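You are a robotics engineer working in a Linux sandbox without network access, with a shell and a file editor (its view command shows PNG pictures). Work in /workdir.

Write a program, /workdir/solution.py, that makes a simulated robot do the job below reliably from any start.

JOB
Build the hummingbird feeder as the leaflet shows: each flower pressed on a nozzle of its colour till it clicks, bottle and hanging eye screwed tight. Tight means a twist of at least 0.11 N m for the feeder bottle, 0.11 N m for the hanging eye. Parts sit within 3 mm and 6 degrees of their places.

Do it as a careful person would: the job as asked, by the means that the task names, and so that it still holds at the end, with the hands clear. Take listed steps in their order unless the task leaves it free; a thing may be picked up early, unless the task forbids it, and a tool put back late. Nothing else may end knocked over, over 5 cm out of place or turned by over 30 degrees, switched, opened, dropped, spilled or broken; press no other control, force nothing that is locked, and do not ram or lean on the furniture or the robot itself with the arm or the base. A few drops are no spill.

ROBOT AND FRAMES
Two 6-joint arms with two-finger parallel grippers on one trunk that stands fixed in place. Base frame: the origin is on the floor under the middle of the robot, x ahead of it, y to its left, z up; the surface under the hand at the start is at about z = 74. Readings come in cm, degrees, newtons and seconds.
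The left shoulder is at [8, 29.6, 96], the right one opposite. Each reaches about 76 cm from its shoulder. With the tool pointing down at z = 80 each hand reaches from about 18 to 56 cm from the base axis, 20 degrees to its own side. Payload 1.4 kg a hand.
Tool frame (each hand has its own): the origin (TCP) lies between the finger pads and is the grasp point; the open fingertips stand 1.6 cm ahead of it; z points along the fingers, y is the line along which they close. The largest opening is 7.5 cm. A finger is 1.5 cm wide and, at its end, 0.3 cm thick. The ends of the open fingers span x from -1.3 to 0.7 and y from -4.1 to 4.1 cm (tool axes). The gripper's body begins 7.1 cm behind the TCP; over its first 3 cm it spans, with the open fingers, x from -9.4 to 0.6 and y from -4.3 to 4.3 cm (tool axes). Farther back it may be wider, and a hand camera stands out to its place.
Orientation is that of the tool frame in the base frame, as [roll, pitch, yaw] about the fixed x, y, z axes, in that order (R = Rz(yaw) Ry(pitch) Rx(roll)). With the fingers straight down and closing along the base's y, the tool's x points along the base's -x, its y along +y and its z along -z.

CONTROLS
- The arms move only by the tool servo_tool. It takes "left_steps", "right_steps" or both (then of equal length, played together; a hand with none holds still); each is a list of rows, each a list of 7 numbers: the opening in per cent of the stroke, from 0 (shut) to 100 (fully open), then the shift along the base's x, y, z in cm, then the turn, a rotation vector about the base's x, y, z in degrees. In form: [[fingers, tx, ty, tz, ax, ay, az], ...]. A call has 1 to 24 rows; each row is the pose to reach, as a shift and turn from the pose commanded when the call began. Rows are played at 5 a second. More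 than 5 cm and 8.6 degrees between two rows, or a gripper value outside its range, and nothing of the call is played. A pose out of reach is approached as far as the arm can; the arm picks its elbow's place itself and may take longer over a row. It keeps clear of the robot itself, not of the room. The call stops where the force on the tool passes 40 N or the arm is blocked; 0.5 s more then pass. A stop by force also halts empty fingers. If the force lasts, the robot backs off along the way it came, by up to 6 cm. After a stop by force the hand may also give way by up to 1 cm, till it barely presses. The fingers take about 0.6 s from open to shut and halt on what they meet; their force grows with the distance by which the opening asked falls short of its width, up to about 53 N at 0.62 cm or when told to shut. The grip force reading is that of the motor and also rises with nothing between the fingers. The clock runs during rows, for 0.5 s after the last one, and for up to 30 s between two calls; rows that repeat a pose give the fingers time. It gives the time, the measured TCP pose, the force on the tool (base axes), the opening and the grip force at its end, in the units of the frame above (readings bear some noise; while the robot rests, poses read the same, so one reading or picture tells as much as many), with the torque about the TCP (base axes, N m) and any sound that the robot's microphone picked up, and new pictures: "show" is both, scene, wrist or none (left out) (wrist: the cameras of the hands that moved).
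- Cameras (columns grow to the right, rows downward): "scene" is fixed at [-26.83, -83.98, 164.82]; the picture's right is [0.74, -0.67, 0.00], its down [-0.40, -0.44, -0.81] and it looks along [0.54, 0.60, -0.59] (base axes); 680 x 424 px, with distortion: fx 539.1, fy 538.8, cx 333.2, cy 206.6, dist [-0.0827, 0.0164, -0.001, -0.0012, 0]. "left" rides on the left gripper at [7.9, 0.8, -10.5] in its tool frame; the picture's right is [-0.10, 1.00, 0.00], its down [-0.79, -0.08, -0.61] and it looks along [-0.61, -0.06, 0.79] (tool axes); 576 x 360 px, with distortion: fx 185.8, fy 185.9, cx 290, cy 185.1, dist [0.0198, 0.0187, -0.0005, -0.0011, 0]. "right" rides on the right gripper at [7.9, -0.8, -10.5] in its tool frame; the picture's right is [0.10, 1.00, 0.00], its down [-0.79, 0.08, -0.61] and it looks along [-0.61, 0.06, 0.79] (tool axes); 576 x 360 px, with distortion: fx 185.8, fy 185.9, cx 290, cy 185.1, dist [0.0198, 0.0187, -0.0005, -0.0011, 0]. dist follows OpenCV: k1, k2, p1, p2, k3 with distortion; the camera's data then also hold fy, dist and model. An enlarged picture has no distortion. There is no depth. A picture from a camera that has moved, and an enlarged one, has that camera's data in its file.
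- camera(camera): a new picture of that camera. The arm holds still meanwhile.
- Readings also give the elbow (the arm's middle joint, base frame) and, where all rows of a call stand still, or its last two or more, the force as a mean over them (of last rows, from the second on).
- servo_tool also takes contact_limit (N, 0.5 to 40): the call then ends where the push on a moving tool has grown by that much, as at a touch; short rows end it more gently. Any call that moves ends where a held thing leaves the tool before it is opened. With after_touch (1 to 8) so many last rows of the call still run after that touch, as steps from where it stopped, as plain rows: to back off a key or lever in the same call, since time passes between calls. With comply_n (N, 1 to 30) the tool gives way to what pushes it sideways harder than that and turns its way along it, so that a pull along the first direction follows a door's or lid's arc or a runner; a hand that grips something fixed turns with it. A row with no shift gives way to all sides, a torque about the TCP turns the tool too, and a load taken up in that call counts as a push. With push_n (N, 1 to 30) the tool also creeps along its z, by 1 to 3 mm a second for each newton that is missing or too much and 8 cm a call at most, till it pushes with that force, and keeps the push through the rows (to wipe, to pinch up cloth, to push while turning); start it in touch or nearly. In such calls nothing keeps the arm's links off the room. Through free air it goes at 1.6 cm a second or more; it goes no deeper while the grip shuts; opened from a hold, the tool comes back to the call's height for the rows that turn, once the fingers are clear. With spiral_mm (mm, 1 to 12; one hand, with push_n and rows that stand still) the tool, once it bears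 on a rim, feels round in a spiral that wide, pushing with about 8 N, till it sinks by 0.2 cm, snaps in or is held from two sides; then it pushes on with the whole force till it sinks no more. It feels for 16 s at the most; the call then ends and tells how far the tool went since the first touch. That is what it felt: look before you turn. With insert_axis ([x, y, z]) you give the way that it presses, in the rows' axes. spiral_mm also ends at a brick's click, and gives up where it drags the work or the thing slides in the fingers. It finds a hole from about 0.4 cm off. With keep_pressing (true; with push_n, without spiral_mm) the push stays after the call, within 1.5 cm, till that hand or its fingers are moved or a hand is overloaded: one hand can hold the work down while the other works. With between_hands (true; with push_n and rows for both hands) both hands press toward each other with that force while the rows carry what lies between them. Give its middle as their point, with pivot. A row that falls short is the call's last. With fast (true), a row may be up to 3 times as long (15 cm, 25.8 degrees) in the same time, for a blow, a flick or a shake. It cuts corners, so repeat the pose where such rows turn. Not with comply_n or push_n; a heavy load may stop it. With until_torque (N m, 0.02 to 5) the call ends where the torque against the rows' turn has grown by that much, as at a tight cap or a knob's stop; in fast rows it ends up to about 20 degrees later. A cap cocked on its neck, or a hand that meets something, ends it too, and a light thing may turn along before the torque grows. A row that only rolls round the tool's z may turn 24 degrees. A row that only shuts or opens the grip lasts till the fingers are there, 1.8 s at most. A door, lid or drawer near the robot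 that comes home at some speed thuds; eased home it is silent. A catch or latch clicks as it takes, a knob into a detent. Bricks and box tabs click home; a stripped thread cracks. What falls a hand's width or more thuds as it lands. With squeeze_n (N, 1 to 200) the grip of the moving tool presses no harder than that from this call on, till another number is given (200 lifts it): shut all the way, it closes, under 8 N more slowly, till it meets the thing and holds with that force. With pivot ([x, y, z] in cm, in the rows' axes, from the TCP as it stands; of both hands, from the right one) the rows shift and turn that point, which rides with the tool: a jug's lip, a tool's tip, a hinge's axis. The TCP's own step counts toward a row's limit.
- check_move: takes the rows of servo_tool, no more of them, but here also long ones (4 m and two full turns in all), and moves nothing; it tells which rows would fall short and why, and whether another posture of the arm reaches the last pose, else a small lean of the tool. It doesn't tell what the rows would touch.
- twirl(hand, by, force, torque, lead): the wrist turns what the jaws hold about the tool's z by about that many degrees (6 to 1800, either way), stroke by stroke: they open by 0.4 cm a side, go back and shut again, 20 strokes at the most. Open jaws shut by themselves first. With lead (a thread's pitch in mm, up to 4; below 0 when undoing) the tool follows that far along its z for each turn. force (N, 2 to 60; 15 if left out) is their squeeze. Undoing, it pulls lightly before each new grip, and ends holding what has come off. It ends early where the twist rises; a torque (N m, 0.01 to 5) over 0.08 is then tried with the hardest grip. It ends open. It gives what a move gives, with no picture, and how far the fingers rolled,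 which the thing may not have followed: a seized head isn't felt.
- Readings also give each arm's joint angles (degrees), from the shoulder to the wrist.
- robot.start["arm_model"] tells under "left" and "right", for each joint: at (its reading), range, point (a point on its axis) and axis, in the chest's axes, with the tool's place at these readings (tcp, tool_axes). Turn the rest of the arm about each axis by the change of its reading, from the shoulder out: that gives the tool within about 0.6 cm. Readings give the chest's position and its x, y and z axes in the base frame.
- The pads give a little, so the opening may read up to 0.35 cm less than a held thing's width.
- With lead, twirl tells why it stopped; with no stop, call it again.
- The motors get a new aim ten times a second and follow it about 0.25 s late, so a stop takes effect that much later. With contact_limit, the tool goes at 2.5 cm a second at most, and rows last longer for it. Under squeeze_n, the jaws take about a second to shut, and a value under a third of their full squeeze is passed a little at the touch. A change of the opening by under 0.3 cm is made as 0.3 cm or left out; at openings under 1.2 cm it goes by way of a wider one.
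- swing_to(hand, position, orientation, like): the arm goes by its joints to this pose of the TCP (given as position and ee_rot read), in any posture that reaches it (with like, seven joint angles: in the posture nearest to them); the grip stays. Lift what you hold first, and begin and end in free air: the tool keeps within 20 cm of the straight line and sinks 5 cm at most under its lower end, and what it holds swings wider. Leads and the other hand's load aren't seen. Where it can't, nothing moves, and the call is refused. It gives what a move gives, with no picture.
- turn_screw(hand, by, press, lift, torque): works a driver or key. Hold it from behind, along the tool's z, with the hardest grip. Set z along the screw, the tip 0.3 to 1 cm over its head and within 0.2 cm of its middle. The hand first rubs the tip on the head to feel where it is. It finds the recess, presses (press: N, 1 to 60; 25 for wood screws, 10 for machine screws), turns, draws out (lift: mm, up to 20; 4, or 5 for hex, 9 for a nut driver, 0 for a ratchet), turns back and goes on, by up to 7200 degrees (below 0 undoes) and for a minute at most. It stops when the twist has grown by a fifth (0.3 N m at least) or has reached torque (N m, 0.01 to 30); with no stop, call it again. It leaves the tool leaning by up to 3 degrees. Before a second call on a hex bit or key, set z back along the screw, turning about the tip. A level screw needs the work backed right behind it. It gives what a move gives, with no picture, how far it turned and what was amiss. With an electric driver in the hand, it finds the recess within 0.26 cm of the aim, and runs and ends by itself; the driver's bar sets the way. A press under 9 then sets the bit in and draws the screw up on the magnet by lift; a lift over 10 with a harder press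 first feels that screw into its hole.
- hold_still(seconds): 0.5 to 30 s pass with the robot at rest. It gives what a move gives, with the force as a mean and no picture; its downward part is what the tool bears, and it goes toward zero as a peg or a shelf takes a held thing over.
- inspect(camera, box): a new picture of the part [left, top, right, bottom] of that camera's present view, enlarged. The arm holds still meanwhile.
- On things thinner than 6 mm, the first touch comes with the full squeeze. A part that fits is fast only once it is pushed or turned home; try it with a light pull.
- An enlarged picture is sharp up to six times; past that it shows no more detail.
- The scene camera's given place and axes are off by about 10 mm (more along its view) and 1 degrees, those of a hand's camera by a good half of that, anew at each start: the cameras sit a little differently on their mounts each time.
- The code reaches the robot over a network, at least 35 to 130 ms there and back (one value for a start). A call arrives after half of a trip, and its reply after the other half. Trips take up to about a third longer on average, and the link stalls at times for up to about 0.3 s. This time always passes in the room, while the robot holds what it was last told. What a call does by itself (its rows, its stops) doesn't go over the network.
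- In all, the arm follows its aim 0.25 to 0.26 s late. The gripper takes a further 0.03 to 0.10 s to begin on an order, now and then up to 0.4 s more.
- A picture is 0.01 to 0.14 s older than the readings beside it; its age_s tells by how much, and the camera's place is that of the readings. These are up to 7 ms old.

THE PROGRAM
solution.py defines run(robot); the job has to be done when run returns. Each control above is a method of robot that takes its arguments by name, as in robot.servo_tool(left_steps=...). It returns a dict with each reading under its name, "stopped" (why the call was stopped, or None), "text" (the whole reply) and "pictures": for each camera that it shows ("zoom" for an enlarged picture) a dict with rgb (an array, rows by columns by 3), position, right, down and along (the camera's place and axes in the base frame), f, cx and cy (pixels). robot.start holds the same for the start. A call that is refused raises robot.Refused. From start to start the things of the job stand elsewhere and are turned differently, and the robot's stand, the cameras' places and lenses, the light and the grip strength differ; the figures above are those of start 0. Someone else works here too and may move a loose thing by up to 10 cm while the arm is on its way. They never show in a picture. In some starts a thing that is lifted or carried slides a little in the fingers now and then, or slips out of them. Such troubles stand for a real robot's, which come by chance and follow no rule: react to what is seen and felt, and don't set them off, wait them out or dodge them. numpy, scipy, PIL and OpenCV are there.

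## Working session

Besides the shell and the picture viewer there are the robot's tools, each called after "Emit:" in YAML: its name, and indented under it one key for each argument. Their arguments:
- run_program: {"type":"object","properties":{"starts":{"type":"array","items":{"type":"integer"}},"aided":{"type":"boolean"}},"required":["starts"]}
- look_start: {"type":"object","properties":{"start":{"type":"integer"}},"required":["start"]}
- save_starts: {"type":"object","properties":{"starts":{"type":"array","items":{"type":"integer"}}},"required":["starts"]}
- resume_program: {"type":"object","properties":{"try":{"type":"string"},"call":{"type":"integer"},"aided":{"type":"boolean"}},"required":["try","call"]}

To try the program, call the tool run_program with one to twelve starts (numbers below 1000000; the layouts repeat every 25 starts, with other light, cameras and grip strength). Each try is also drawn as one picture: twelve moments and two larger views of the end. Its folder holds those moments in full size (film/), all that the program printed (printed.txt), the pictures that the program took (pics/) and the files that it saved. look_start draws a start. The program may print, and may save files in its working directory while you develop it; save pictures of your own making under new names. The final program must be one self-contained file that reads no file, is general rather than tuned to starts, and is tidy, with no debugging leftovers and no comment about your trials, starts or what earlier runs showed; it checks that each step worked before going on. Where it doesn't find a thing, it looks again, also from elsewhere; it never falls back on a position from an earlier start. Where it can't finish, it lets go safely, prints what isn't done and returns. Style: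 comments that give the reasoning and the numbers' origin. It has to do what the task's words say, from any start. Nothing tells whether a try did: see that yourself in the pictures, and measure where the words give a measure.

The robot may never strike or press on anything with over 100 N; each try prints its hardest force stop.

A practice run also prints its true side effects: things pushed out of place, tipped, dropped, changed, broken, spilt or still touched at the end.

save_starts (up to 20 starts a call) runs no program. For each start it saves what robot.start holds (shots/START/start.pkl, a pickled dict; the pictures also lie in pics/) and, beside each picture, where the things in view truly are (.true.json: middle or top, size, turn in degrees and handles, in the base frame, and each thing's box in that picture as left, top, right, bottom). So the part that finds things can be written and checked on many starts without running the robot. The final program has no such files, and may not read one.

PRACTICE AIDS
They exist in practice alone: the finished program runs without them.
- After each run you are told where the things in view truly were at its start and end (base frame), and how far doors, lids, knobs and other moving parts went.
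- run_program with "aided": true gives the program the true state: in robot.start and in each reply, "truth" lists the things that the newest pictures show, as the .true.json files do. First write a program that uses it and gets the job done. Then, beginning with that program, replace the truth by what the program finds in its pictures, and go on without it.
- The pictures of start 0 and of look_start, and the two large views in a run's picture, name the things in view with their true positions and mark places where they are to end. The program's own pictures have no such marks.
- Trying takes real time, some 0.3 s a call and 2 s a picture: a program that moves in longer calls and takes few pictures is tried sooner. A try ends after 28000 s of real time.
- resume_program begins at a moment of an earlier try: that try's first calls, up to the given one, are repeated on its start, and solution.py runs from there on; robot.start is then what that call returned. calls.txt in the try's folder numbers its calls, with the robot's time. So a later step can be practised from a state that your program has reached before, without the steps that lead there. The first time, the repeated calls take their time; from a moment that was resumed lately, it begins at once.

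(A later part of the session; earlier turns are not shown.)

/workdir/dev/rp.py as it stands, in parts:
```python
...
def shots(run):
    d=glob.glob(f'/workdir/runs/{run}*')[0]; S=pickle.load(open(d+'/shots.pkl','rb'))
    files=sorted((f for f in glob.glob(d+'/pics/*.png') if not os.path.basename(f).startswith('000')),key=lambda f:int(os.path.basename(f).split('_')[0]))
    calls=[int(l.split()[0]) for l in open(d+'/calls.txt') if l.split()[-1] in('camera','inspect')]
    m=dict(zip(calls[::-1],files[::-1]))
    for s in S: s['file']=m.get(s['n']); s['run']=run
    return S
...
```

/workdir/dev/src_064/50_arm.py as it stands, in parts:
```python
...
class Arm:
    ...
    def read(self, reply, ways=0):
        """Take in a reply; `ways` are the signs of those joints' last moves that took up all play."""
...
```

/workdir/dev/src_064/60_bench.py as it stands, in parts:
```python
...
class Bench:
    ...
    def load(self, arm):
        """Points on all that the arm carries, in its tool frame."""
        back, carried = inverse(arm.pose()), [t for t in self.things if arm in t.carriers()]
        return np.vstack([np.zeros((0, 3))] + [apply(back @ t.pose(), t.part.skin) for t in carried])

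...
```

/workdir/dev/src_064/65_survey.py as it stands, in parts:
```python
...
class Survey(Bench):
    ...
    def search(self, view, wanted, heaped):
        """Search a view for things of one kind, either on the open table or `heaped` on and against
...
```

```bash
cd /workdir; cat src/80_assembly.py
```

```text
# ------------------------------------------------------ building the feeder

# For each part on the feeder: the height of its seat on its host, how far above that it is clear
# of the host, and how far above it the post, nozzle or stem meets its hole. All from the shapes.
SEATS = {COVER: (2.62, 2.85, 2.8), YELLOW_FLOWER: (.4, .9, .86), WHITE_FLOWER: (.4, .9, .86), BOTTLE: (4.4, 1.1, 1.02),
         HOOD: (10.35, 6.3, 4.4), CUP: (13.75, 2.9, 2.8), EYE: (15.8, .85, .8)}
# Where the tries aim, along and across the scene camera's line of sight; its errors are mostly along it.
PECKS = [(0, 0), (0, 0), (-.17, 0), (.17, 0), (0, -.17), (0, .17), (-.32, 0), (.32, 0)]
# The turn that takes each thread from its start to its stop.
THREADS = {BOTTLE: 900, EYE: 1090}
STROKE_ROLL = 106
# The twist in N m that counts as tight: the 0.11 asked for, and twice the error of its reading.
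TIGHT = 0.15
# The least score of a sighting right on a part's seat, where little else can be.
SEATED_SCORE = 1.25
# Pressing and turning move the feeder by a cm or two. If it is further off its site, someone has moved it.
DRIFT = 3
TRIES = 14


class Thread:
    """How far a screwed part is turned, the twists read on the way, and how hard to bear down on it.

    The feeder is held by its friction on the table alone, so it turns along once the thread is
    tight, at a twist that grows with the push: about 0.01 N m for each N. Nothing can strip, but
    a feeder that is ground round under load may jerk. So the end comes in short steps, and the
    turning ends as soon as two of three readings show the twist.
    """

    def __init__(self, part):
        self.left, self.easy, self.hard = THREADS[part], [], []

    @property
    def ending(self):
        return self.left < 60

    @property
    def push(self):
        return np.clip(13 + len(self.hard), 22, 30) if self.ending else 10

    @property
    def twist(self):
        # What the joints' own friction adds to the reading is known from the easy turns.
        return np.median(self.hard[-3:]) - np.median(self.easy) if len(self.hard) > 2 else 0.0

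    def note(self, turn, twist):
        (self.hard if self.ending else self.easy).append(twist)
        self.left -= turn


class Assembly(Handling):

    def __init__(self, robot):
        super().__init__(robot)
        self.threads = {part: Thread(part) for part in THREADS}
        self.mounting = None

    def choose_site(self):
        """The place for the feeder that has the fewest things in its way."""
        def cost(spot):
            crowd = sum((1000 if thing is self.dish else 20) + SITE_RADIUS - gap
                        for thing, gap in self.gaps_round(spot).items() if gap < SITE_RADIUS)
            return crowd + abs(self.right.distance(spot) - 33) + 0.5 * self.left.distance(spot)

        # Nearer than this, the command for a hard push on the near nozzles would lie in the platform.
        spots = grid(np.arange(30.5, 36), np.arange(-14, 0), [TABLE_Z])
        spots = spots[(np.abs(self.right.distance(spots) - 32.5) < 2.5) & (self.left.distance(spots) < 46.5)]
        self.site = min(spots, key=cost)

    def gaps_round(self, spot):
        return {t: length((apply(t.pose(), t.part.skin) - spot)[:, :2]).min() for t in self.things
                if t.found and t.parent is None and t is not self.basin}

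    def way_to_site(self):
        return (self.site - self.basin.place) * [1, 1, 0]

    def place_basin(self):
        if self.site is None:
            self.choose_site()
        for _ in range(10):
            thing, gap = min(self.gaps_round(self.site).items(), key=lambda item: item[1])
            if gap < SITE_RADIUS - 1 and thing is not self.dish:
                self.fetch(thing)
        if length(self.way_to_site()) > 1.5:
            goal = Goal(None, spun(pose(self.site)))
            self.set_down(self.take(self.basin, goal), goal)
            self.jostle(0.3)
        if length(self.way_to_site()) > 1.5:
            raise Trouble('the basin is not where it was to go')

    def goal_for(self, thing, host, slants, places=((0, 0, 0),)):
        """The goal of a part's seats on its host; a screwed part is brought to the start of its thread."""
        z, clear, catch = SEATS[thing.part]
        start = catch if thing.part in THREADS else 0
        seats = [seat for place in places for seat in spun(pose([*place[:2], z + start]), 10)]
        return Goal(host, seats, clear - start, slants)

    def see_feeder(self, arm):
        """Measure the feeder and the held part together, from the hand and from the scene camera."""
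        feeder, held = self.family(self.basin), [arm.held] if arm.held else []
        points = np.vstack([apply(t.pose(), t.part.skin) for t in feeder + held])
        views = self.picture(arm.camera), self.picture(self.scene, points)
        for _ in range(2):
            seen = [thing for view in views for thing in self.measure_all(view, feeder + held)]
            if set(seen) & set(feeder):
                return seen
            self.jostle(1.5)
        self.basin.lose()
        raise Trouble('the feeder is not where it was')

    def jostle(self, shift):
        """Allow for the feeder having slid on the table, and the cover on the basin."""
        self.basin.unsettle(on_table(shift, 0))
        if self.cover.parent is self.basin:
            self.cover.unsettle([.04, .04, 0, 0, 0, 8 * shift])

    def offset(self, arm, goal, seat):
        """Where the held part is from its seat: how far beside the seat's axis, and how far up it."""
        height = (arm.held.place - goal.pose(seat)[:3, 3]) @ goal.host.pose()[:3, 2]
        return arm.held.place - goal.pose(seat, height)[:3, 3] + height * UP

    def align(self, arm, goal, seat, aim):
        """Hold the part right over its seat, with its hole just clear of the post, nozzle or stem."""
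        _, clear, catch = SEATS[arm.held.part]
        near = goal.clear - (clear - catch) + 0.65
        for k in range(8):
            self.see_feeder(arm)
            offset = self.offset(arm, goal, seat) - aim
            miss = length(offset[:2])
            if miss > 3:
                raise Trouble('the feeder stands otherwise than it did')
            if k and miss < max(0.1, 0.04 * k) and offset[2] < near + 1:
                return
            # The hood's skirt comes down round the stem only when it is roughly in place.
            arm.settle(shifted(self.holding(arm, goal, seat, near if miss < 1 else goal.clear + 0.6), aim), -UP, 0.08)
            arm.refuge = self.holding(arm, goal, seat, goal.clear + 1.6)[:3, 3]
            self.see_held(arm, 0.2)
        raise Trouble(f'the {arm.held.name} does not come to rest over its seat')

    def mount(self, thing, goal, lower, sure):
        """Aim a part at its post, nozzle or stem and `lower` it until that says that it is on; returns the arm.

        Its height is then known to within `sure`. A part that may be fast on the feeder is let go
        there whatever goes wrong, or the hand would carry the feeder off.
        """
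        arm = self.take(thing, goal)
        arm.home, self.mounting = False, (thing, goal)
        seat = self.carry(arm, goal)
        try:
            for peck in PECKS:
                aim = rz(heading(self.site - self.scene.place)) @ [*peck, 0]
                self.see_held(arm)
                self.align(arm, goal, seat, aim)
                self.jostle(0.1)
                arm.home = lower(arm, goal, seat, aim)
                if arm.home:
                    return arm
                arm.slide(self.holding(arm, goal, seat, goal.clear + 1))
                self.jostle(0.2)
            raise Trouble(f'the {thing.name} does not find its hole')
        finally:
            if arm.home:
                turn = rz(heading((inverse(goal.host.pose()) @ thing.pose())[:3, 0]))
                self.let_go(arm, thing, goal.host, pose(seat[:3, 3], turn), [.06, .06, sure, 1, 1, 3])
                self.jostle(0.3)
                arm.withdraw()

    def height_of(self, arm, thing):
        """How far a part on the feeder is seen above its seat."""
        for _ in range(2):
            seen = [thing in self.see_feeder(arm)] + [self.look(camera, thing) for camera in (arm.camera, self.scene)]
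            if any(seen):
                return thing.local()[2, 3] - SEATS[thing.part][0]
            thing.unsettle([.2, .2, .8, 4, 4, 15])
        thing.lose()
        raise Trouble(f'the {thing.name} is not on the feeder')

    def slip_on(self, arm, goal, seat, aim):
        catch = SEATS[arm.held.part][2]
        arm.descend(shifted(self.holding(arm, goal, seat, catch - 1), aim), 0.3)
        if self.offset(arm, goal, seat)[2] > catch - 0.5:
            return False
        # From here the post or stem leads it.
        arm.descend(shifted(arm.pose(), (-0.2 - self.offset(arm, goal, seat)[2]) * UP), 0.5)
        return self.offset(arm, goal, seat)[2] < 0.6

    def stack(self, thing, host):
        """Lower the cover over the post, or the hood or the cup over the stem."""
        arm = max(self.arms, key=lambda arm: arm.place[0])
        if thing.parent is not host:
            arm = self.mount(thing, self.goal_for(thing, host, (-22, 55)), self.slip_on, 0.25)
        if abs(self.height_of(arm, thing)) > 0.35:
            raise Trouble(f'the {thing.name} is not down on its seat')

    def free_nozzles(self, part):
        taken = [flower.local()[:2, 3] for flower in self.flowers if flower.parent is self.cover]
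        places = [nozzle_place(k) for k in range(part is WHITE_FLOWER, 6, 2)]
        return [place for place in places if all(length(place[:2] - other) > 2 for other in taken)]

    def tell_nozzles(self):
        """A flower is pressed on for good, so look from more places if the nozzles' colours are not yet seen."""
        for arm, lookout in itertools.product(self.arms[::-1], LOOKOUTS):
            if not self.nozzles_told and self.look_out(arm, lookout):
                self.see_feeder(arm)
        if not self.nozzles_told:
            self.cover.lose()
            raise Trouble('no nozzles are seen on the basin')

    def straighten(self, arm, goal, seat):
        """A flower that has turned in the fingers jams on its nozzle, so turn the hand till it is upright again."""
        arm.relax()
        self.jostle(0.3)
        self.see_held(arm, 2.5)
        self.see_feeder(arm)
        if not self.choose_seat(arm, arm.held, arm.held.local(), arm.gap, Goal(goal.host, [seat])):
            raise Trouble(f'the {arm.held.name} has turned too far in the fingers')
        arm.slide(self.holding(arm, goal, seat, self.offset(arm, goal, seat)[2]), 0.3, LIGHT_PUSH, eased=True)

    def press_on(self, arm, goal, seat, aim):
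        """Push the flower down its nozzle, harder and harder until it clicks; nothing else shows that it is fast."""
        # Until it is met, a push also bends the soft arm towards its foot; so the nozzle's tip goes in first.
        arm.descend(shifted(self.holding(arm, goal, seat, 0.4), aim), 0.3)
        arm.slide(shifted(self.holding(arm, goal, seat, 0.2), aim), 0.3, push=5)
        for push in (11, 17, 23, 29):
            if arm.home or self.offset(arm, goal, seat)[2] > 0.6:
                break
            arm.slide(arm.pose(), 0.5, push)
            if not arm.home:
                self.straighten(arm, goal, seat)
        return arm.home

    def fit_flower(self, part, count):
        """Press flowers of one colour on their nozzles until `count` of them are on."""
        loose = [flower for flower in self.flowers if flower.part is part and flower.parent is None]
        if 3 - len(loose) >= count:
            return
        if length(self.way_to_site()) > DRIFT:
            self.place_basin()
        if self.cover.parent is not self.basin:
            self.stack(self.cover, self.basin)
        self.tell_nozzles()
        flower = min(loose, key=lambda flower: min(arm.distance(flower.place) for arm in self.arms))
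        # Held at more of a slant, it would turn in the fingers when pressed.
        goal = self.goal_for(flower, self.cover, (-12, 22), self.free_nozzles(part))
        self.see_feeder(self.mount(flower, goal, self.press_on, 0.03))

    def arc(self, arm, axis, until, step):
        """Joint readings that turn the upright tool about an upright axis as far as the roll `until`."""
        T, path = arm.pose(), []
        T = pose(axis) @ pose(R=turn_onto(T[:3, 2], -UP)) @ pose(-axis) @ T
        for k in range(40):
            q = arm.joints(pose(axis, rz(step * k)) @ pose(-axis) @ T)
            if k and (q[5] - until) * step > 0:
                break
            path.append(q)
        return path

    def regrip(self, arm, thing):
        """Take a part that sits on its thread from above, with the wrist turned far back."""
        def best_grasp():
            options = [(arm.joints(grasp.T)[5], grasp) for grasp in grasps(thing, [0])]
            return max((option for option in options if option[0] < STROKE_ROLL + 3), key=lambda option: option[0])

        def in_hand(grasp):
            return length(arm.place - grasp.T[:3, 3]) < 1.2 and angle_between(arm.pose()[:3, 2], -UP) < 8

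        roll, grasp = best_grasp()
        if in_hand(grasp):
            arm.grip(2 * thing.part.radius + 2.2)
            arm.follow(self.arc(arm, apply(thing.pose(), grasp.point), roll, 18), fast=True)
            if not self.measure_all(self.picture(arm.camera), self.family(thing)):
                self.see_feeder(arm)
            grasp = best_grasp()[1]
        if in_hand(grasp):
            arm.settle(shifted(grasp.T, 0.3 * UP), -UP, 0.15)
        else:
            if arm.refuge is not None:
                arm.withdraw()
            self.take_turn(arm)
            arm.opening = min(FULL_GAP, 2 * thing.part.radius + 1.8)
            self.hover(arm, grasp)
        self.close_on(arm, grasp)

    def shove(self, arm):
        """Slide a feeder that has been moved back to its site, by the part held on its thread; true if so."""
        start, stand = arm.pose(), self.basin.pose()
        for shift in (self.way_to_site(), 0.6 * self.way_to_site()):
            if length(shift) > DRIFT and leeway(arm.joints(shifted(start, shift), 1, 0)) > -3:
                arm.slide(shifted(start, shift), 0.6, LIGHT_PUSH, eased=True)
                self.basin.put(None, shifted(stand, (arm.place - start[:3, 3]) * [1, 1, 0]), on_table(0.5, 0))
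                return True
        return False

    def wind(self, arm, thing, thread):
        """Turn the held part clockwise, until it is tight or the wrist is at its end."""
        first, *path = self.arc(arm, apply(thing.pose(), GRIPS[thing.part][0][0] * UP), -STROKE_ROLL, -7)
        arm.follow([first], 1, thread.push)
        while path and thread.twist < TIGHT:
            count = 2 if thread.left < 85 else 6
            steps, path = path[:count], path[count:]
            arm.follow(steps, 1.5, thread.push)
            thread.note(7 * len(steps), arm.twist)

    def stroke(self, arm, thing, host, thread):
        """Grip a part anew, wind it on and let go of it on its thread, whatever happens."""
        for shoved in (False, True):
            self.regrip(arm, thing)
            try:
                if shoved or not self.shove(arm):
                    return self.wind(arm, thing, thread)
            finally:
                z, _, catch = SEATS[thing.part]
                z += catch * max(0, thread.left / THREADS[thing.part])
                turn = rz(heading((inverse(host.pose()) @ thing.pose())[:3, 0]))
                self.let_go(arm, thing, host, pose(z * UP, turn), [.03, .03, .15, .3, .3, 4])
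                self.jostle(0.35)

    def touch_on(self, arm, goal, seat, aim):
        """Set the part on its thread's start and move it a little: if the thread has taken, the feeder comes along.

        The start of a thread holds a pull of about 3 N, enough for the basin but not for the whole
        feeder. So the bottle is lifted, and the eye is moved sideways, where a loose one slides on the stem.
        """
        arm.home, T = True, shifted(self.holding(arm, goal, seat, 0), aim)
        for push in (0, LIGHT_PUSH):
            arm.slide(T, 0.25, push, eased=True)
        T, stand, before = arm.pose(), self.basin.pose(), self.offset(arm, goal, seat)
        if arm.held is self.eye:
            aside = unit(T[:3, 1] * [1, 1, 0]) * np.copysign(1, T[:3, 1] @ self.way_to_site())
            # Friction takes up to a cm from the move, so it is drawn out until the hand has truly gone aside.
            for reach in (1.3, 1.7, 2.1):
                if (arm.place - T[:3, 3]) @ aside < 0.9:
                    arm.slide(shifted(T, reach * aside), 0.3, LIGHT_PUSH, eased=True)
        else:
            arm.slide(shifted(T, 1.2 * UP), 0.4, 0, eased=True)
        self.basin.unsettle([.5, .5, .5 * (arm.held is self.bottle), 1, 1, 0])
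        try:
            self.see_feeder(arm)
            # Even so the feeder stays back a little, by the play in the thread and the give of the pads.
            arm.home = length(self.offset(arm, goal, seat) - before) < max(0.4, 0.6 * length(arm.place - T[:3, 3]))
        finally:
            self.basin.put(None, shifted(stand, (self.basin.place - stand[:3, 3]) * [1, 1, 0]), on_table(0.3, 0))
            if arm.home:
                arm.descend(self.holding(arm, goal, seat, before[2] - 0.1), 0.4)
        if arm.home:
            self.shove(arm)
        return arm.home

    def tighten(self, arm, thing, host):
        """Turn a part stroke by stroke, at most a turn and a half beyond its thread; returns the twist that it took."""
        thread = self.threads[thing.part]
        thread.hard.clear()
        while thread.twist < TIGHT and len(thread.hard) < 43:
            self.stroke(arm, thing, host, thread)
        return thread.twist

    def screw(self, thing, host):
        """Screw the bottle on the post, or the eye on the stem."""
        arm, part = self.right, thing.part
        if thing.parent is not host:
            # The bottle is stood up first; the lying eye can only be brought from the side.
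            goal = self.goal_for(thing, host, (-12, 12) if part is BOTTLE else (-88, 88))
            self.threads[part] = Thread(part)
            self.height_of(self.mount(thing, goal, self.touch_on, 0.1), thing)
        # From now on the feeder's turn on the table is not known, and no longer matters.
        for rider in self.flowers + [self.cover]:
            rider.tracked = False
        twist = self.tighten(arm, thing, host)
        arm.grip(2 * part.radius + 2.2)
        arm.refuge = arm.place + GRIPS[part][0][3] * UP
        arm.withdraw()
        thing.unsettle([0, 0, .4, 0, 0, 0])
        height = self.height_of(arm, thing)
        if twist < TIGHT or height > 0.35:
            raise Trouble(f'the {thing.name} takes {twist:.2f} N m and is {height:.1f} cm above its seat')
        print(f'The {thing.name} is tight, at {twist:.2f} N m.')

    def cover_risen(self):
        """A jolt of the feeder can throw the loose cover up on the bottle's cap; its flowers then show a cm higher."""
        view = self.picture(self.scene, apply(self.basin.pose(), BASIN.skin))
        self.measure_all(view, self.family(self.basin))
        return self.colour_fits(view, 1).max() > max(0.8, self.colour_fits(view).max() + 0.1)

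    def free_hands(self):
        """Take the hands back from whatever they touch, and put down what they hold."""
        for arm in self.arms:
            if arm.held is not None:
                with contextlib.suppress(Trouble):  # the fingers meet if the thing is gone
                    arm.grip(0)
            if arm.refuge is not None:
                arm.relax()
                if arm.held is None:
                    arm.grip(max(arm.opening, arm.gap + 1.2, 3))
                arm.withdraw()
        for arm in self.arms:
            if arm.held is not None:
                self.update(self.picture(arm.camera))
                self.sweep(self.scene)
                self.put_away(arm)

    def put_away(self, arm):
        """Put the held thing on the table: in a steady rest if the grip allows one, else with the least fall."""
        thing, leaning = arm.held, []
        for hand in (pose(R=hand_axes(0, tilt)) for tilt in TILTS):
            T = hand @ thing.local()
            lowest = min(apply(T, thing.part.skin)[:, 2].min(), apply(hand, finger_points(FULL_GAP))[:, 2].min() - 0.4)
            leaning.append(pose((TABLE_Z + T[2, 3] - lowest) * UP, rz(-heading(T[:3, 2])) @ T[:3, :3]))
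        for rest in steady_rests(thing.part) + sorted(leaning, key=lambda rest: apply(rest, thing.about)[2]):
            goal = self.berths(thing, rest)
            if self.choose_seat(arm, thing, thing.local(), arm.gap, goal):
                return self.set_down(arm, goal, rest)
        raise Trouble(f'no place is found for the {thing.name}')

    def look_on_seat(self, camera, thing, goal):
        """A part that has left the hand may have dropped over its post or stem."""
        T = goal.pose(goal.seats[0])
        view = self.picture(camera, apply(T, thing.part.skin))
        score, U, _ = sighting(view, thing.part, pose(T[2, 3] * UP), apply(T, thing.about), self.bodies(camera))
        if score > SEATED_SCORE and length(np.subtract(*view.pixels([U[:3, 3], T[:3, 3]]))) < view.scale(T[:3, 3]):
            turn = rz(heading((inverse(goal.host.pose()) @ U)[:3, 0]))
            thing.put(goal.host, pose(goal.seats[0][:3, 3], turn), [.06, .06, .4, 1, 1, 10])

    def recover(self):
        """After a failure: hands back and empty, and every part found again."""
        self.nozzles_told = False
        self.free_hands()
        for camera in [arm.camera for arm in self.arms if arm.place[0] > 22] + [self.scene]:
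            if camera is not self.scene:
                self.update(self.picture(camera))
            if self.mounting and self.mounting[0] in self.missing() and self.mounting[0] not in self.flowers:
                self.look_on_seat(camera, *self.mounting)
        self.sweep(self.scene)
        self.hunt()

    def steps(self):
        """The leaflet's steps, in its order."""
        return [('finding the parts', self.survey),
                ('basin', self.place_basin),
                ('cover', self.stack, self.cover, self.basin),
                *[(f'{part.name} {count}', self.fit_flower, part, count)
                  for part in (YELLOW_FLOWER, WHITE_FLOWER) for count in (1, 2, 3)],
                ('bottle', self.screw, self.bottle, self.basin),
                ('hood', self.stack, self.hood, self.bottle),
                ('ant cup', self.stack, self.cup, self.bottle),
                ('hanging eye', self.screw, self.eye, self.bottle)]

    def attempt(self, name, step, *arguments):
        """Do a step, trying again after each failure; false if it cannot be done."""
        vain_hunts = 0
        for tries in range(TRIES):
            self.whim = 4.0 * tries
            try:
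                if tries:
                    self.recover()
                step(*arguments)
                return True
            except (Trouble, self.robot.Refused, np.linalg.LinAlgError) as trouble:
                print(f'{name}: {trouble}')
                vain_hunts += isinstance(trouble, Gone)
            if vain_hunts == 2:
                break
        return False

    def clear_hands(self):
        for tries in range(3):
            self.whim = 10.0 * tries
            try:
                self.free_hands()
                for arm in sorted(self.arms, key=lambda arm: -arm.place[0]):
                    self.park(arm)
                return
            except Trouble as trouble:
                print(f'clearing the hands: {trouble}')


def run(robot):
    job = Assembly(robot)
    steps = job.steps()
    while steps and job.attempt(*steps[0]):
        steps.pop(0)
    job.clear_hands()
    if steps:
        print('Not done: ' + ', '.join(step[0] for step in steps))
    else:
        print('Not done: the cover has risen from the basin.' if job.cover_risen() else 'The feeder is built.')
```

```bash
cd /workdir; cat src/30_vision.py; cat dev/off2.py; cat dev/mk; cat dev/final
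```

```text
# ------------------------------------------------------------------ vision

def picture_pose(picture):
    """The pose of the camera as it was read when the picture was taken."""
    u, _, v = np.linalg.svd(np.array([picture['right'], picture['down'], picture['along']]).T)
    return pose(picture['position'], u @ v)


class View:
    """A picture, with the lens and the believed pose T of the camera that took it."""

    def __init__(self, picture, camera):
        self.camera, self.T = camera, camera.pose()
        self.size = np.array(picture['rgb'].shape[1::-1])
        self.focal = np.array([picture['f'], picture.get('fy', picture['f'])])
        self.centre = np.array([picture['cx'], picture['cy']])
        self.lens = picture.get('dist', np.zeros(5))
        self.rgb = cv2.GaussianBlur(picture['rgb'].astype(np.float32), (0, 0), 0.7)
        # Redness, yellowness and log brightness: steps in them do not depend on how bright the light is.
        r, g, b = cv2.split(self.rgb)
        total = r + g + b + 12
        tints = np.dstack([(r - g) / total, ((r + g) / 2 - b) / total, 0.3 * np.log(total)])
        self.tints = cv2.GaussianBlur(tints, (0, 0), 0.7)

    @property
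    def place(self):
        return self.T[:3, 3]

    def distort(self, xy):
        k1, k2, p1, p2, k3 = self.lens
        x, y = xy[..., 0], xy[..., 1]
        r = np.minimum(x * x + y * y, 4)
        gain = 1 + r * (k1 + r * (k2 + r * k3))
        return np.stack([x * gain + 2 * p1 * x * y + p2 * (r + 2 * x * x),
                         y * gain + p1 * (r + 2 * y * y) + 2 * p2 * x * y], -1)

    def pixels(self, points):
        seen = (np.asarray(points, float) - self.place) @ self.T[:3, :3]
        return self.distort(seen[..., :2] / np.maximum(seen[..., 2:], 1e-3)) * self.focal + self.centre

    def rays(self, pixels):
        aim = np.clip((np.asarray(pixels, float) - self.centre) / self.focal, -3, 3)
        xy = aim
        for _ in range(8):
            xy = xy + 0.85 * (aim - self.distort(xy))
        return unit(np.concatenate([xy, np.ones_like(xy[..., :1])], -1) @ self.T[:3, :3].T)

    def at_height(self, pixels, z):
        rays = self.rays(pixels)
        return self.place + rays * (z - self.place[2]) / np.minimum(rays[..., 2:], -1e-3)

    def shows(self, pixels, margin=3):
        return ((pixels > margin) & (pixels < self.size - 1 - margin)).all(-1)

    def scale(self, point):
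        """Pixels per cm at a point."""
        return self.focal[0] / max((point - self.place) @ self.T[:3, 2], 1)


def sample(image, pixels):
    return cv2.remap(image, pixels.astype(np.float32), None, cv2.INTER_LINEAR, borderMode=cv2.BORDER_REPLICATE)


def contrasts(tints):
    """How some tints differ from their mean, as a unit vector: the product of two is their correlation."""
    return unit((tints - tints.mean(0)).ravel())


class Outline:
    """Points of a body at which the picture should change from one known colour to another."""

    def __init__(self, view, solids, T, others, spacing=4):
        self.view = view
        scale = view.scale(apply(T, solids[0].middle))
        lines = [s.contours(apply(inverse(T), view.place), spacing / scale) for s in solids if s.colour != UNKNOWN]
        local, directions = [np.vstack(part) for part in zip(*lines)]
        points = apply(T, local)
        pixels = view.pixels(points)
        keep = view.shows(pixels)
        local, directions, points, pixels = local[keep], directions[keep], points[keep], pixels[keep]
        normals = unit(view.pixels(points + 0.01 * directions @ T[:3, :3].T) - pixels)[:, ::-1] * [1, -1]
        rays, distance = unit(points - view.place), length(points - view.place)
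        aside = view.rays(pixels + 0.25 * normals) - view.rays(pixels)
        both = cast([(solids, T), *others], view.place, unit(np.vstack([rays - aside, rays + aside])))
        depth, colour, tint = [a.reshape(2, len(rays), *a.shape[1:]) for a in both]
        step = tint[1] - tint[0]
        # In shade, white plastic and bare metal may be as grey as the table, or darker; yet their rims mostly show.
        white = np.diff((colour == WHITE) * 1.0, axis=0)[0]
        faint = (white != 0) & (length(step) < 0.12)
        step[faint] = np.outer(white[faint], [0, 0, 0.12])
        # A ray a quarter of a pixel inside a round outline meets the surface a little before it.
        in_sight = np.abs(depth.min(0) - distance) < max(0.35, 1.5 / np.sqrt(scale))
        keep = (length(step) > 0.085) & (colour != UNKNOWN).all(0) & in_sight
        self.local, self.normals, step = local[keep], normals[keep], step[keep]
        depth = np.minimum(depth[:, keep], 1e3)
        self.outward = np.where(np.abs(depth[1] - depth[0]) > 0.1, np.sign(depth[1] - depth[0]), 0)
        self.step = step / (step * step).sum(1, keepdims=True)
        # Sun and shadow can turn a step in brightness round, but not a step in colour.
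        self.fickle = length(step[:, :2]) < 0.1
        self.trust = np.where((colour[0] == colour[1]) | faint, 0.4, 1.0)[keep]

    def __len__(self):
        return len(self.local)

    def rises(self, steps, rows=slice(None)):
        """Steps of tint across the points, as shares of the steps expected there."""
        rise = np.einsum('nsk,nk->ns', steps, self.step[rows])
        return np.where(self.fickle[rows, None], np.maximum(rise, -0.5 * rise), rise)

    def scores(self, pixels, width, rows):
        """How well the steps fit for each of many placings (points x placings x 2)."""
        across = width * self.normals[rows, None]
        steps = sample(self.view.tints, pixels + across) - sample(self.view.tints, pixels - across)
        return np.average(np.tanh(self.rises(steps, rows) / 0.5), 0, self.trust[rows])

    def edges(self, pixels, reach):
        """The matching edge across each point, to a fraction of a pixel, and a weight for it."""
        s = np.arange(-reach - 1.5, reach + 1.6, 0.5)
        line = sample(self.view.tints, pixels[:, None] + s[:, None] * self.normals[:, None])
        rise = self.rises(line[:, 4:] - line[:, :-4])
        peak = (rise[:, 1:-1] >= rise[:, :-2]) & (rise[:, 1:-1] > rise[:, 2:])
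        rise, s = rise[:, 1:-1], s[3:-3]
        merit = np.where(peak, np.tanh(rise / 0.3) * (1 - 0.5 * (s / (reach + 0.5)) ** 2), 0)
        best = merit.argmax(1)
        weight = np.where(merit.max(1) > 0, np.clip((rise[np.arange(len(best)), best] - 0.05) / 0.12, 0, 1), 0)
        # Blur mixes the plain colours evenly, so the edge's exact place is taken from those.
        offset, s = s[best], np.arange(-2, 2.1, 0.5)
        for _ in range(2):
            line = sample(self.view.rgb, pixels[:, None] + (offset[:, None] + s)[..., None] * self.normals[:, None])
            rise = np.maximum(np.einsum('nsk,nk->ns', np.diff(line, axis=1), line[:, -1] - line[:, 0]), 0) ** 3 + 1e-9
            offset = offset + rise @ (s[1:] - 0.25) / rise.sum(1)
        return pixels + offset[:, None] * self.normals, weight


class Fit:
    """Where a body's outline best matches a picture, near the pose `expected`.

    `doubt` is the covariance of the change (see nudged) from that pose; `seen` is a pose that
    is already known to match roughly. The result is the change and its covariance, the share of
    the outline that lies on edges (`quality`) and how many standard deviations the change
    amounts to (`surprise`).
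    """

    def __init__(self, view, solids, about, expected, doubt, others, seen=None):
        self.view, self.solids, self.about, self.expected, self.others = view, solids, about, expected, others
        self.doubt, self.change, self.quality, self.count, self.surprise = doubt, np.zeros(6), 0.0, 0, 0.0
        # The shapes are true to about 0.25 mm.
        self.tolerance = max(0.8, 0.025 * view.scale(apply(expected, about)))
        if seen is not None:
            self.change = change_between(expected, seen, about)
        if seen is not None or self.scan():
            self.refine()

    @property
    def T(self):
        return nudged(self.expected, self.change, self.about)

    def outline(self, spacing=4):
        return Outline(self.view, self.solids, self.T, self.others, spacing)

    def misfit(self, outline, edges, change):
        pixels = self.view.pixels(apply(nudged(self.expected, change, self.about), outline.local))
        return ((pixels - edges) * outline.normals).sum(1)

    def scan(self):
        """Try changes on a grid within three standard deviations, finer each time."""
        outline = self.outline(5)
        if len(outline) < 10:
            return False
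        rows = np.linspace(0, len(outline) - 1, min(len(outline), 90)).astype(int)
        root = np.linalg.cholesky(self.doubt)
        effect = slopes(lambda c: self.misfit(outline, 0, c), np.zeros(6)) @ root
        _, strength, axes = np.linalg.svd(effect / np.sqrt(len(outline)), full_matrices=False)
        best, span = np.zeros(6), 3 * strength
        while span.max() > 1.5:
            pitch = 1.2
            while np.prod(2 * (span // pitch) + 1) > 3000:
                pitch *= 1.1
            trials = best + grid(*[np.arange(-n, n + 1) * pitch for n in span // pitch]) / (strength + 1e-9)
            changes = (trials @ axes) @ root.T
            turns = Rotation.from_rotvec(np.radians(changes[:, 3:])).as_matrix()
            arms = (outline.local[rows] - self.about) @ self.expected[:3, :3].T
            points = np.einsum('sij,nj->nsi', turns, arms) + changes[:, :3] + apply(self.expected, self.about)
            merit = outline.scores(self.view.pixels(points), max(1.5, 0.9 * pitch), rows) - 0.006 * (trials ** 2).sum(1)
            best, self.change = trials[merit.argmax()], changes[merit.argmax()]
            span = np.minimum(span, 1.2 * pitch)
        return True

    def refine(self):
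        """Robust least squares on the edges. A seventh unknown lets all edges lie a little
        outside or inside the true outline, as blur and glare make them."""
        prior = np.zeros((7, 7))
        prior[:6, :6], prior[6, 6] = np.linalg.inv(self.doubt), 1 / (0.4 * self.tolerance) ** 2
        x = np.r_[self.change, 0]
        for reach in np.array([3.5, 2.5, 2, 2]) + self.tolerance - 0.8:
            outline = self.outline()
            if len(outline) < 10:
                return
            edges, weight = outline.edges(self.view.pixels(apply(self.T, outline.local)), reach)
            J = np.c_[slopes(lambda c: self.misfit(outline, edges, c), x[:6]), outline.outward]
            for _ in range(3):
                misfit = self.misfit(outline, edges, x[:6]) + x[6] * outline.outward
                w = 0.5 * weight * outline.trust / (1 + (2 * misfit / reach) ** 2) ** 2 / self.tolerance ** 2
                H = J.T @ (J * w[:, None]) + prior
                x = x - np.linalg.solve(H, J.T @ (w * misfit) + prior @ x)
            self.change = x[:6]
        self.covariance, self.count = np.linalg.inv(H)[:6, :6], len(outline)
        self.quality = np.average((np.abs(misfit) < self.tolerance) & (weight > 0.3), weights=outline.trust)
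        self.surprise = np.sqrt(self.change @ prior[:6, :6] @ self.change)
import json,glob,pickle
exec(open('/workdir/solution.py').read())
from PIL import Image
def pic(run,n):
    calls=[int(l.split()[0]) for l in open(f'/workdir/runs/{run}/calls.txt') if l.split()[-1] in('inspect','camera')]
    fs=[f for f in sorted(glob.glob(f'/workdir/runs/{run}/pics/*.png'),key=lambda f:int(f.split('/')[-1].split('_')[0])) if '/000_' not in f]
    f=fs[calls.index(n)-len(calls)]; d=json.load(open(f[:-4]+'.json')); d['rgb']=np.array(Image.open(f).convert('RGB')); return d
def state(run,cp,n):
    job,_=load_job(f'/workdir/runs/{run}/cp_{cp}.pkl',None)
    lags=pickle.load(open(f'/workdir/runs/{run}/lags.pkl','rb')); shots=pickle.load(open(f'/workdir/runs/{run}/shots.pkl','rb'))
    for a in job.arms:
        l=[k for k in lags if k[0]<=n and k[1]==a.side]
        if l: a.q=l[-1][2]
    return job,[s for s in shots if s['n']==n]
#!/bin/bash
cd /workdir; cat src/*.py dev/harness.py dev/h2.py dev/$1 > solution.py; python3 -m pyflakes solution.py 2>/dev/null | grep -v "redefinition" ; python3 -c "import ast;ast.parse(open('solution.py').read())"
#!/bin/bash
cd /workdir; cat src/*.py > solution.py; python3 -c "import ast;ast.parse(open('solution.py').read())"; wc -l solution.py
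```

```bash
cd /workdir; python3 dev/y4.py; cat dev/y2.py dev/y3.py | head -60; grep -n "EYE" src/*.py | grep -v "^src/20"
```

```text
-66 059_522 ray/side/up [0.31 0.11 0.13] fwd 0.27 scene -0.30 [-0.43  0.9 ] -0.86 tilt4
-66 062_522 ray/side/up [0.22 0.04 0.01] fwd 0.12 scene -0.13 [-0.4   0.92] -0.87 tilt1
-63 059_513 ray/side/up [ 0.11  0.06 -0.02] fwd 0.03 scene -0.07 [ 0.91 -0.41] -0.88 tilt1
-62 063_538 ray/side/up [0.3  0.11 0.18] fwd 0.29 scene -0.28 [-0.33  0.94] -0.91 tilt5
-59 058_510 ray/side/up [ 0.29  0.06 -0.  ] fwd 0.10 scene -0.07 [-0.64 -0.76] -0.93 tilt1
-59 058_511 ray/side/up [ 0.21 -0.01 -0.1 ] fwd -0.02 scene -0.01 [ 0.98 -0.18] -0.94 tilt1
-59 059_519 ray/side/up [ 0.27  0.08 -0.  ] fwd 0.11 scene -0.13 [-0.47  0.88] -0.92 tilt1
-59 059_521 ray/side/up [ 0.24  0.1  -0.01] fwd 0.07 scene -0.14 [ 0.85 -0.52] -0.94 tilt1
-59 063_541 ray/side/up [0.21 0.1  0.09] fwd 0.16 scene -0.17 [ 0.88 -0.48] -0.92 tilt1
-59 063_546 ray/side/up [ 0.16 -0.09  0.07] fwd 0.13 scene -0.15 [-0.45  0.89] -0.92 tilt0
-58 058_500 ray/side/up [0.24 0.07 0.06] fwd 0.14 scene -0.16 [-0.59  0.81] -0.93 tilt2
-58 058_507 ray/side/up [ 0.16 -0.03 -0.13] fwd -0.05 scene -0.05 [-0.53  0.84] -0.91 tilt0
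-58 058_508 ray/side/up [ 0.1  -0.    0.15] fwd 0.18 scene -0.15 [-0.57  0.82] -0.92 tilt1
-58 059_515 ray/side/up [0.25 0.06 0.05] fwd 0.13 scene -0.12 [ 0.89 -0.45] -0.93 tilt1
-58 059_516 ray/side/up [ 0.35  0.06 -0.22] fwd -0.06 scene 0.06 [-0.59  0.81] -0.91 tilt1
-58 059_518 ray/side/up [0.18 0.05 0.14] fwd 0.19 scene -0.20 [-0.49  0.87] -0.94 tilt1
-58 062_519 ray/side/up [0.24 0.05 0.15] fwd 0.23 scene -0.24 [-0.52  0.85] -0.92 tilt1
-58 063_542 ray/side/up [0.09 0.03 0.15] fwd 0.17 scene -0.16 [-0.55  0.84] -0.94 tilt1
-58 063_543 ray/side/up [0.2  0.09 0.  ] fwd 0.08 scene -0.06 [-0.49  0.87] -0.93 tilt1
-57 063_536 ray/side/up [0.15 0.02 0.07] fwd 0.12 scene -0.07 [ 0.78 -0.62] -0.94 tilt1
-57 063_540 ray/side/up [ 0.22 -0.02  0.2 ] fwd 0.27 scene 0.19 [-0.51  0.86] -0.94 tilt1
-52 059_517 ray/side/up [ 0.19 -0.06  0.07] fwd 0.13 scene -0.14 [-0.59  0.81] -0.93 tilt0
67 058_504 ray/side/up [0.12 0.2  0.01] fwd 0.12 scene -0.21 [0.67 0.74] 0.18 tilt1
67 059_514 ray/side/up [0.21 0.15 0.15] fwd 0.23 scene -0.26 [0.7  0.71] 0.12 tilt1
67 059_523 ray/side/up [ 0.09 -0.1   0.16] fwd 0.13 scene 0.01 [0.7  0.71] 0.18 tilt1
67 062_514 ray/side/up [0.25 0.17 0.13] fwd 0.27 scene -0.30 [0.69 0.72] 0.11 tilt1
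67 063_539 ray/side/up [0.18 0.16 0.09] fwd 0.19 scene -0.24 [0.77 0.64] 0.22 tilt1
67 063_547 ray/side/up [0.48 0.21 0.24] fwd 0.48 scene -0.46 [0.61 0.79] -0.01 tilt10
68 058_502 ray/side/up [ 0.17 -0.17  0.03] fwd 0.17 scene -0.24 [ 0.44 -0.9 ] 0.20 tilt0
68 058_503 ray/side/up [0.16 0.27 0.06] fwd 0.17 scene -0.31 [0.65 0.76] 0.18 tilt0
68 062_523 ray/side/up [-0.77  0.08  0.76] fwd -0.60 scene -0.39 [0.7  0.72] 0.20 tilt1
69 058_501 ray/side/up [0.2  0.17 0.16] fwd 0.22 scene -0.27 [0.63 0.78] 0.17 tilt0
69 058_506 ray/side/up [0.18 0.16 0.11] fwd 0.19 scene -0.24 [0.72 0.69] 0.17 tilt0
69 058_509 ray/side/up [-0.04  0.04  0.16] fwd -0.01 scene 0.00 [0.71 0.7 ] 0.18 tilt0
69 059_520 ray/side/up [ 0.04 -0.05  0.14] fwd 0.06 scene 0.02 [0.74 0.68] 0.13 tilt0
69 063_548 ray/side/up [ 0.07 -0.05  0.14] fwd 0.10 scene 0.02 [0.71 0.7 ] 0.21 tilt1
70 058_505 ray/side/up [0.08 0.25 0.14] fwd 0.10 scene -0.25 [0.72 0.69] 0.18 tilt0
76 063_545 ray/side/up [0.28 0.09 0.14] fwd 0.31 scene -0.29 [0.41 0.91] 0.34 tilt1
77 059_512 ray/side/up [0.15 0.1  0.15] fwd 0.19 scene 0.18 [0.12 0.99] 0.29 tilt1
77 062_512 ray/side/up [0.2  0.04 0.14] fwd 0.23 scene 0.23 [0.27 0.96] 0.28 tilt1
77 062_537 ray/side/up [ 0.25 -0.03  0.09] fwd 0.26 scene 0.25 [0.32 0.95] 0.35 tilt1
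77 063_537 ray/side/up [0.26 0.08 0.12] fwd 0.29 scene 0.30 [0.37 0.93] 0.33 tilt1
__name__='x'
exec(open('/workdir/dev/y1.py').read())
import re,collections
cnt=collections.Counter()
for d in sorted(glob.glob('/workdir/runs/06[23]_*')+glob.glob('/workdir/runs/059_*')):
    run=d.split('/')[-1]; shots=pickle.load(open(d+'/shots.pkl','rb'))
    calls={int(l.split()[0]):l.split()[-1] for l in open(d+'/calls.txt')}
    held=None; H={}
    for l in open(d+'/log.txt'):
        m=re.match(r' +\[(\d+)\] close_on (left|right) (.*?) slant',l)
        if m: held=(m.group(2),m.group(3))
        m=re.match(r' +\[(\d+)\] [lr] n\d+ .* g([0-9.]+)',l)
        if re.search(r'\] (set_down|slip_on.*True|press_on.*True|touch_on.*True|stroke|recover|pick|regrip|height_of)',l): held=None
        m=re.match(r' +fit\[(\d+)\] (left|right) (.*?) n\d+',l)
        if m and held==(m.group(2),m.group(3)) and calls[int(m.group(1))]=='inspect': H[int(m.group(1))]=held[1]
    for s in shots:
        if H.get(s['n'])!=s['name'] or s['name'] not in names: continue
        cnt[s['name'],'all']+=1
        if s['quality']>=0.55: continue
        cnt[s['name'],'poor']+=1
        v=View(pic(run,s['n']),Cam(s['cam'],s['C'])); v.T=s['C']; o=others_of(s)
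        hand=min((T for a,T in s['others'] if not isinstance(a,str)),key=lambda T:length(T[:3,3]-s['T'][:3,3])); R=np.kron(np.eye(2),hand[:3,:3])
        f=Fit(v,names[s['name']].solids,s['about'],s['expected'],s['doubt']+R@np.diag((SLIDE*2)**2)@R.T,o)
        if f.quality>s['quality']+.06: print(run[:3],run[-3:],s['n'],s['name'],'%.2f -> %.2f'%(s['quality'],f.quality),R.T@change_between(s['T'],f.T,s['about']),flush=True)
print(sorted(cnt.items()))
exec(open('/workdir/dev/off2.py').read())
np.set_printoptions(precision=1,suppress=True)
for k in pickle.load(open('/workdir/runs/063_start539/lags.pkl','rb')):
    if 641<=k[0]<=647 or 657<=k[0]<=661: print(k[0],k[1],k[2],k[3],k[7])
print(JOINT_LOW,JOINT_HIGH)
src/35_search.py:19:         BOTTLE: [STANDING, resting(90, 2.81)], EYE: [STANDING, resting(86, 1.2) @ pose(R=rz(90)), resting(106, 1.45)]}
src/35_search.py:24:               BOTTLE: 1.38, WHITE_FLOWER: 1.15, EYE: 1.15}
src/40_beliefs.py:96:        self.rests = RESTS[part][-1:] if part in (BOTTLE, EYE) else [STANDING]
src/60_bench.py:27:        parts = [BASIN, COVER, HOOD, BOTTLE, CUP, EYE] + [YELLOW_FLOWER] * 3 + [WHITE_FLOWER] * 3
src/65_survey.py:32:            if thing is None or claims[thing] > 14 or view.scale(place) < (6 if part is EYE else 3.3):
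src/70_handling.py:15:         BOTTLE: [(9.9, 5.6, 1.2, 3.6), (8.5, 5.6, .9, 4.9)], EYE: [(2.69, .82, .9, 2.8), (.55, 2.45, .6, 3.2)]}
src/70_handling.py:75:    if thing.part is not EYE or abs(axis[2]) > 0.8:
src/70_handling.py:102:    return RESTS[part][:0:-1] if part is EYE else RESTS[part]
src/70_handling.py:110:    if part is EYE:
src/70_handling.py:112:        return apply(T, GRIPS[EYE][0][0] * UP) + (0.3 if abs(T[2, 0]) > 0.7 else 1.4) * UP
src/80_assembly.py:8:         HOOD: (10.35, 6.3, 4.4), CUP: (13.75, 2.9, 2.8), EYE: (15.8, .85, .8)}
src/80_assembly.py:12:THREADS = {BOTTLE: 900, EYE: 1090}
```

```bash
cd /workdir; cat > dev/y5.py <<'E'
import re,glob,pickle,sys,numpy as np
np.set_printoptions(precision=3,suppress=True)
A=[];b=[];R=[]
for d in sorted(sum([glob.glob(f'/workdir/runs/{r}_*') for r in sys.argv[1:]],[])):
    t=open(d+'/log.txt').read()
    if 'STEP hanging' not in t: continue
    L=t.split('STEP hanging')[1].split('touch_on')[0].split('\n')
    al=[l for l in L if ' align ' in l][-1]; n=int(re.search(r'\[(\d+)\]',al).group(1))
    err=np.array(re.search(r'err\[(.*?)\]',al).group(1).split(),float)
    S=pickle.load(open(d+'/shots.pkl','rb'))
    s=[s for s in S if s['name']=='hanging eye' and s['cam']!='scene' and s['n']<=n][-1]
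    sc=[s for s in S if s['cam']=='scene' and s['n']<=n][-1]
    p=s['T'][:3,3]; ray=p-s['C'][:3,3]; dist=np.linalg.norm(ray); ray/=dist; side=s['C'][:3,0]; up=np.cross(side,ray)
    v=p-sc['C'][:3,3]; v[2]=0; v/=np.linalg.norm(v); w=np.cross([0,0,1],v)
    if np.linalg.norm(err)>0.55: continue
    A.append(np.c_[ray,side,up,v,w,[0,0,1]]); b.append(err); R.append(dist)
A=np.array(A);b=np.array(b)
for cols in([0],[0,1,2],[0,3,4,5],[0,1,2,3,4,5]):
    x=np.linalg.lstsq(A[:,:,cols].reshape(-1,len(cols)),b.ravel(),rcond=None)[0]
    r=b-A[:,:,cols]@x
    print(cols,x,'rms xy',np.sqrt((r[:,:2]**2).sum(1).mean()).round(3),'max',np.linalg.norm(r[:,:2],axis=1).max().round(2))
print('raw',np.sqrt((b[:,:2]**2).sum(1).mean()).round(3),np.linalg.norm(b[:,:2],axis=1).max().round(2),len(b),np.mean(R))
E
python3 dev/y5.py 058 059 062 063; sed -n 1,60p src/70_handling.py; grep -n "def see_held" -A32 src/*.py
```

```text
[0] [0.189] rms xy 0.144 max 0.26
[0, 1, 2] [0.189 0.059 0.08 ] rms xy 0.129 max 0.24
[0, 3, 4, 5] [ 0.149 -0.088 -0.008 -0.075] rms xy 0.12 max 0.29
[0, 1, 2, 3, 4, 5] [ 0.158  0.054  0.049 -0.068 -0.021 -0.06 ] rms xy 0.107 max 0.24
raw 0.207 0.32 40 13.943313997064422


# ------------------------------------------------------ picking and placing

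# The middle of the pads' tips in the tool frame.
PAD_TIP = np.array([-0.15, 0, 1.52])
# Beyond these tilts the palm (negative) or the camera (positive) meets the table.
TILTS = (0, 10, -10, 20, -20, 30, -30, 38, -38, 44, 48, 52)
# Where a part is taken when it stands, lies or is upside down: height on its axis, width there,
# how far the tips go past that point, and how far above it the hand waits and looks.
FLOWER_GRIPS = [(1.78, 3.11, .8, 3.2), (1.78, 3.11, .8, 3.6), (.4, 1.8, .8, 3.2)]
GRIPS = {BASIN: [(4.4, 3.18, 1.3, 3.8)], COVER: [(1.3, 4.5, .65, 3.2)], HOOD: [(2.85, 2.7, .65, 3.2)],
         CUP: [(1.3, 4.4, .8, 3.2), (.95, 4.4, .9, 4.2), (.6, 4.4, .8, 3.2)],
         YELLOW_FLOWER: FLOWER_GRIPS, WHITE_FLOWER: FLOWER_GRIPS,
         BOTTLE: [(9.9, 5.6, 1.2, 3.6), (8.5, 5.6, .9, 4.9)], EYE: [(2.69, .82, .9, 2.8), (.55, 2.45, .6, 3.2)]}
# With the cover on, only the end of the basin's post stands free.
POST_END = (5.1, 3.18, .45, 3.2)
# Squeeze in N: firm, as the parts are rigid and are pressed or twisted in the same grip.
SQUEEZE = 40
# How high the gripped place stands above the table on a part that lies.
LYING_TOPS = {BOTTLE: 5.62, CUP: 4.46, YELLOW_FLOWER: 3.0, WHITE_FLOWER: 3.0}
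# How far a held thing may shift and turn in the fingers on one way.
SLIDE = np.array([.15, .05, .15, 1.5, 2.5, 1.5])
# Tilts and rolls for a thing that is too far off for a grasp. The arm reaches furthest with the hand
# almost level, and then the hand has to lie on its side to keep the camera off the table.
LEVEL_HAND, STEEP_HAND = ((67, 64, 60), (90, -90)), ((20, 30, 40, 50), (0, 90, -90))
# A petal is pinched with the tips this far from the flower's axis and this high over its foot: the lower
# finger just meets the tube, and comes up under the petal before the upper one can push it off.
PETAL_PINCH, PETAL_HEIGHT = 0.3, 1.5
# The first opening keeps that finger off the table. Small steps and a soft squeeze do not flick the flower away.
PETAL_OPENINGS, PETAL_SQUEEZE = (1.9, 1.55, 1.2, .87, .54), 7
# A push in N that is sure to keep a touch, in spite of the joints' friction.
LIGHT_PUSH = 2.5
# The feeder is built where the right hand can still turn the eye on its top, and both hands
# reach its nozzles. The basin's perch and a finger's room make the radius that is kept clear.
SITE_RADIUS = 11.5


class Grasp:
    """The fingers closing along `across` on a thing, tilted about that line from pointing `down`."""

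    def __init__(self, thing, grip, down, across, tilt):
        height, self.width, depth, self.rise = grip
        point, down = apply(thing.pose(), height * UP), unit(down - across * (across @ down))
        R = rot(-tilt * across) @ np.c_[np.cross(across, down), across, down]
        self.thing, self.point, self.opening = thing, height * UP, min(FULL_GAP, self.width + 1.5)
        self.held = inverse(pose(point - R @ (PAD_TIP - depth * UP), R)) @ thing.pose()
        # The tilt that the tool has when it holds the thing upright.
        self.slant = np.degrees(np.arctan2(-self.held[0, 2], -self.held[2, 2]))

    @property
    def T(self):
        return self.thing.pose() @ inverse(self.held)


def grasps(thing, tilts=TILTS, covered=False):
    """The ways to take a thing as it stands or lies."""
    T, part = thing.pose(), thing.part
    axis = T[:3, 2]
    if abs(axis[2]) > 0.8:
src/70_handling.py:221:    def see_held(self, arm, share=1.0):
src/70_handling.py-222-        """Measure how the thing sits in the fingers, allowing for more and more of a slide."""
src/70_handling.py-223-        thing = arm.held
src/70_handling.py-224-        for share in (share, 2.5, 5):
src/70_handling.py-225-            thing.unsettle(SLIDE * share)
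src/70_handling.py-226-            view = self.close_up(arm.camera, thing)
src/70_handling.py-227-            # A poor fit may have taken a tilt for a shift, so it stands only if a wider search does no better.
src/70_handling.py-228-            quality, narrow = self.match(view, thing)[1].quality, self.beliefs.P.copy()
src/70_handling.py-229-            if quality < CLEAR:
src/70_handling.py-230-                thing.unsettle(2 * SLIDE)
src/70_handling.py-231-                if self.match(view, thing)[1].quality < quality + 0.12:
src/70_handling.py-232-                    self.beliefs.P = narrow
src/70_handling.py-233-            if self.measure(view, thing):
src/70_handling.py-234-                return
src/70_handling.py-235-        raise Trouble(f'the {thing.name} does not sit in the {arm.side} hand as it did')
src/70_handling.py-236-
src/70_handling.py-237-    def close_on(self, arm, grasp):
src/70_handling.py-238-        """Bring the open fingers round a thing from just above it, and shut them."""
src/70_handling.py-239-        thing = grasp.thing
src/70_handling.py-240-        arm.descend(grasp.T)
src/70_handling.py-241-        if length(arm.place - grasp.T[:3, 3]) > 0.6:
src/70_handling.py-242-            raise Trouble(f'the fingers met something beside the {thing.name}')
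src/70_handling.py-243-        arm.grip(0, squeeze_n=SQUEEZE)
src/70_handling.py-244-        if arm.gap < EMPTY_GAP:
src/70_handling.py-245-            thing.lose()
src/70_handling.py-246-        if abs(arm.gap - grasp.width + 0.1) > 0.45:
src/70_handling.py-247-            raise Trouble(f'the fingers closed to {arm.gap} cm on the {thing.name}')
src/70_handling.py-248-        # Closing centres the thing between the pads, and may rock one that lies.
src/70_handling.py-249-        held, upright = inverse(arm.pose()) @ thing.pose(), abs(thing.pose()[2, 2]) > 0.8
src/70_handling.py-250-        held[1, 3] -= apply(held, grasp.point)[1]
src/70_handling.py-251-        thing.put(arm, held, [.05, .06, .05, .5, .5, 3] if upright else [.1, .06, .1, 4, 2, 4])
src/70_handling.py-252-        arm.held, arm.width = thing, grasp.width
src/70_handling.py-253-
```

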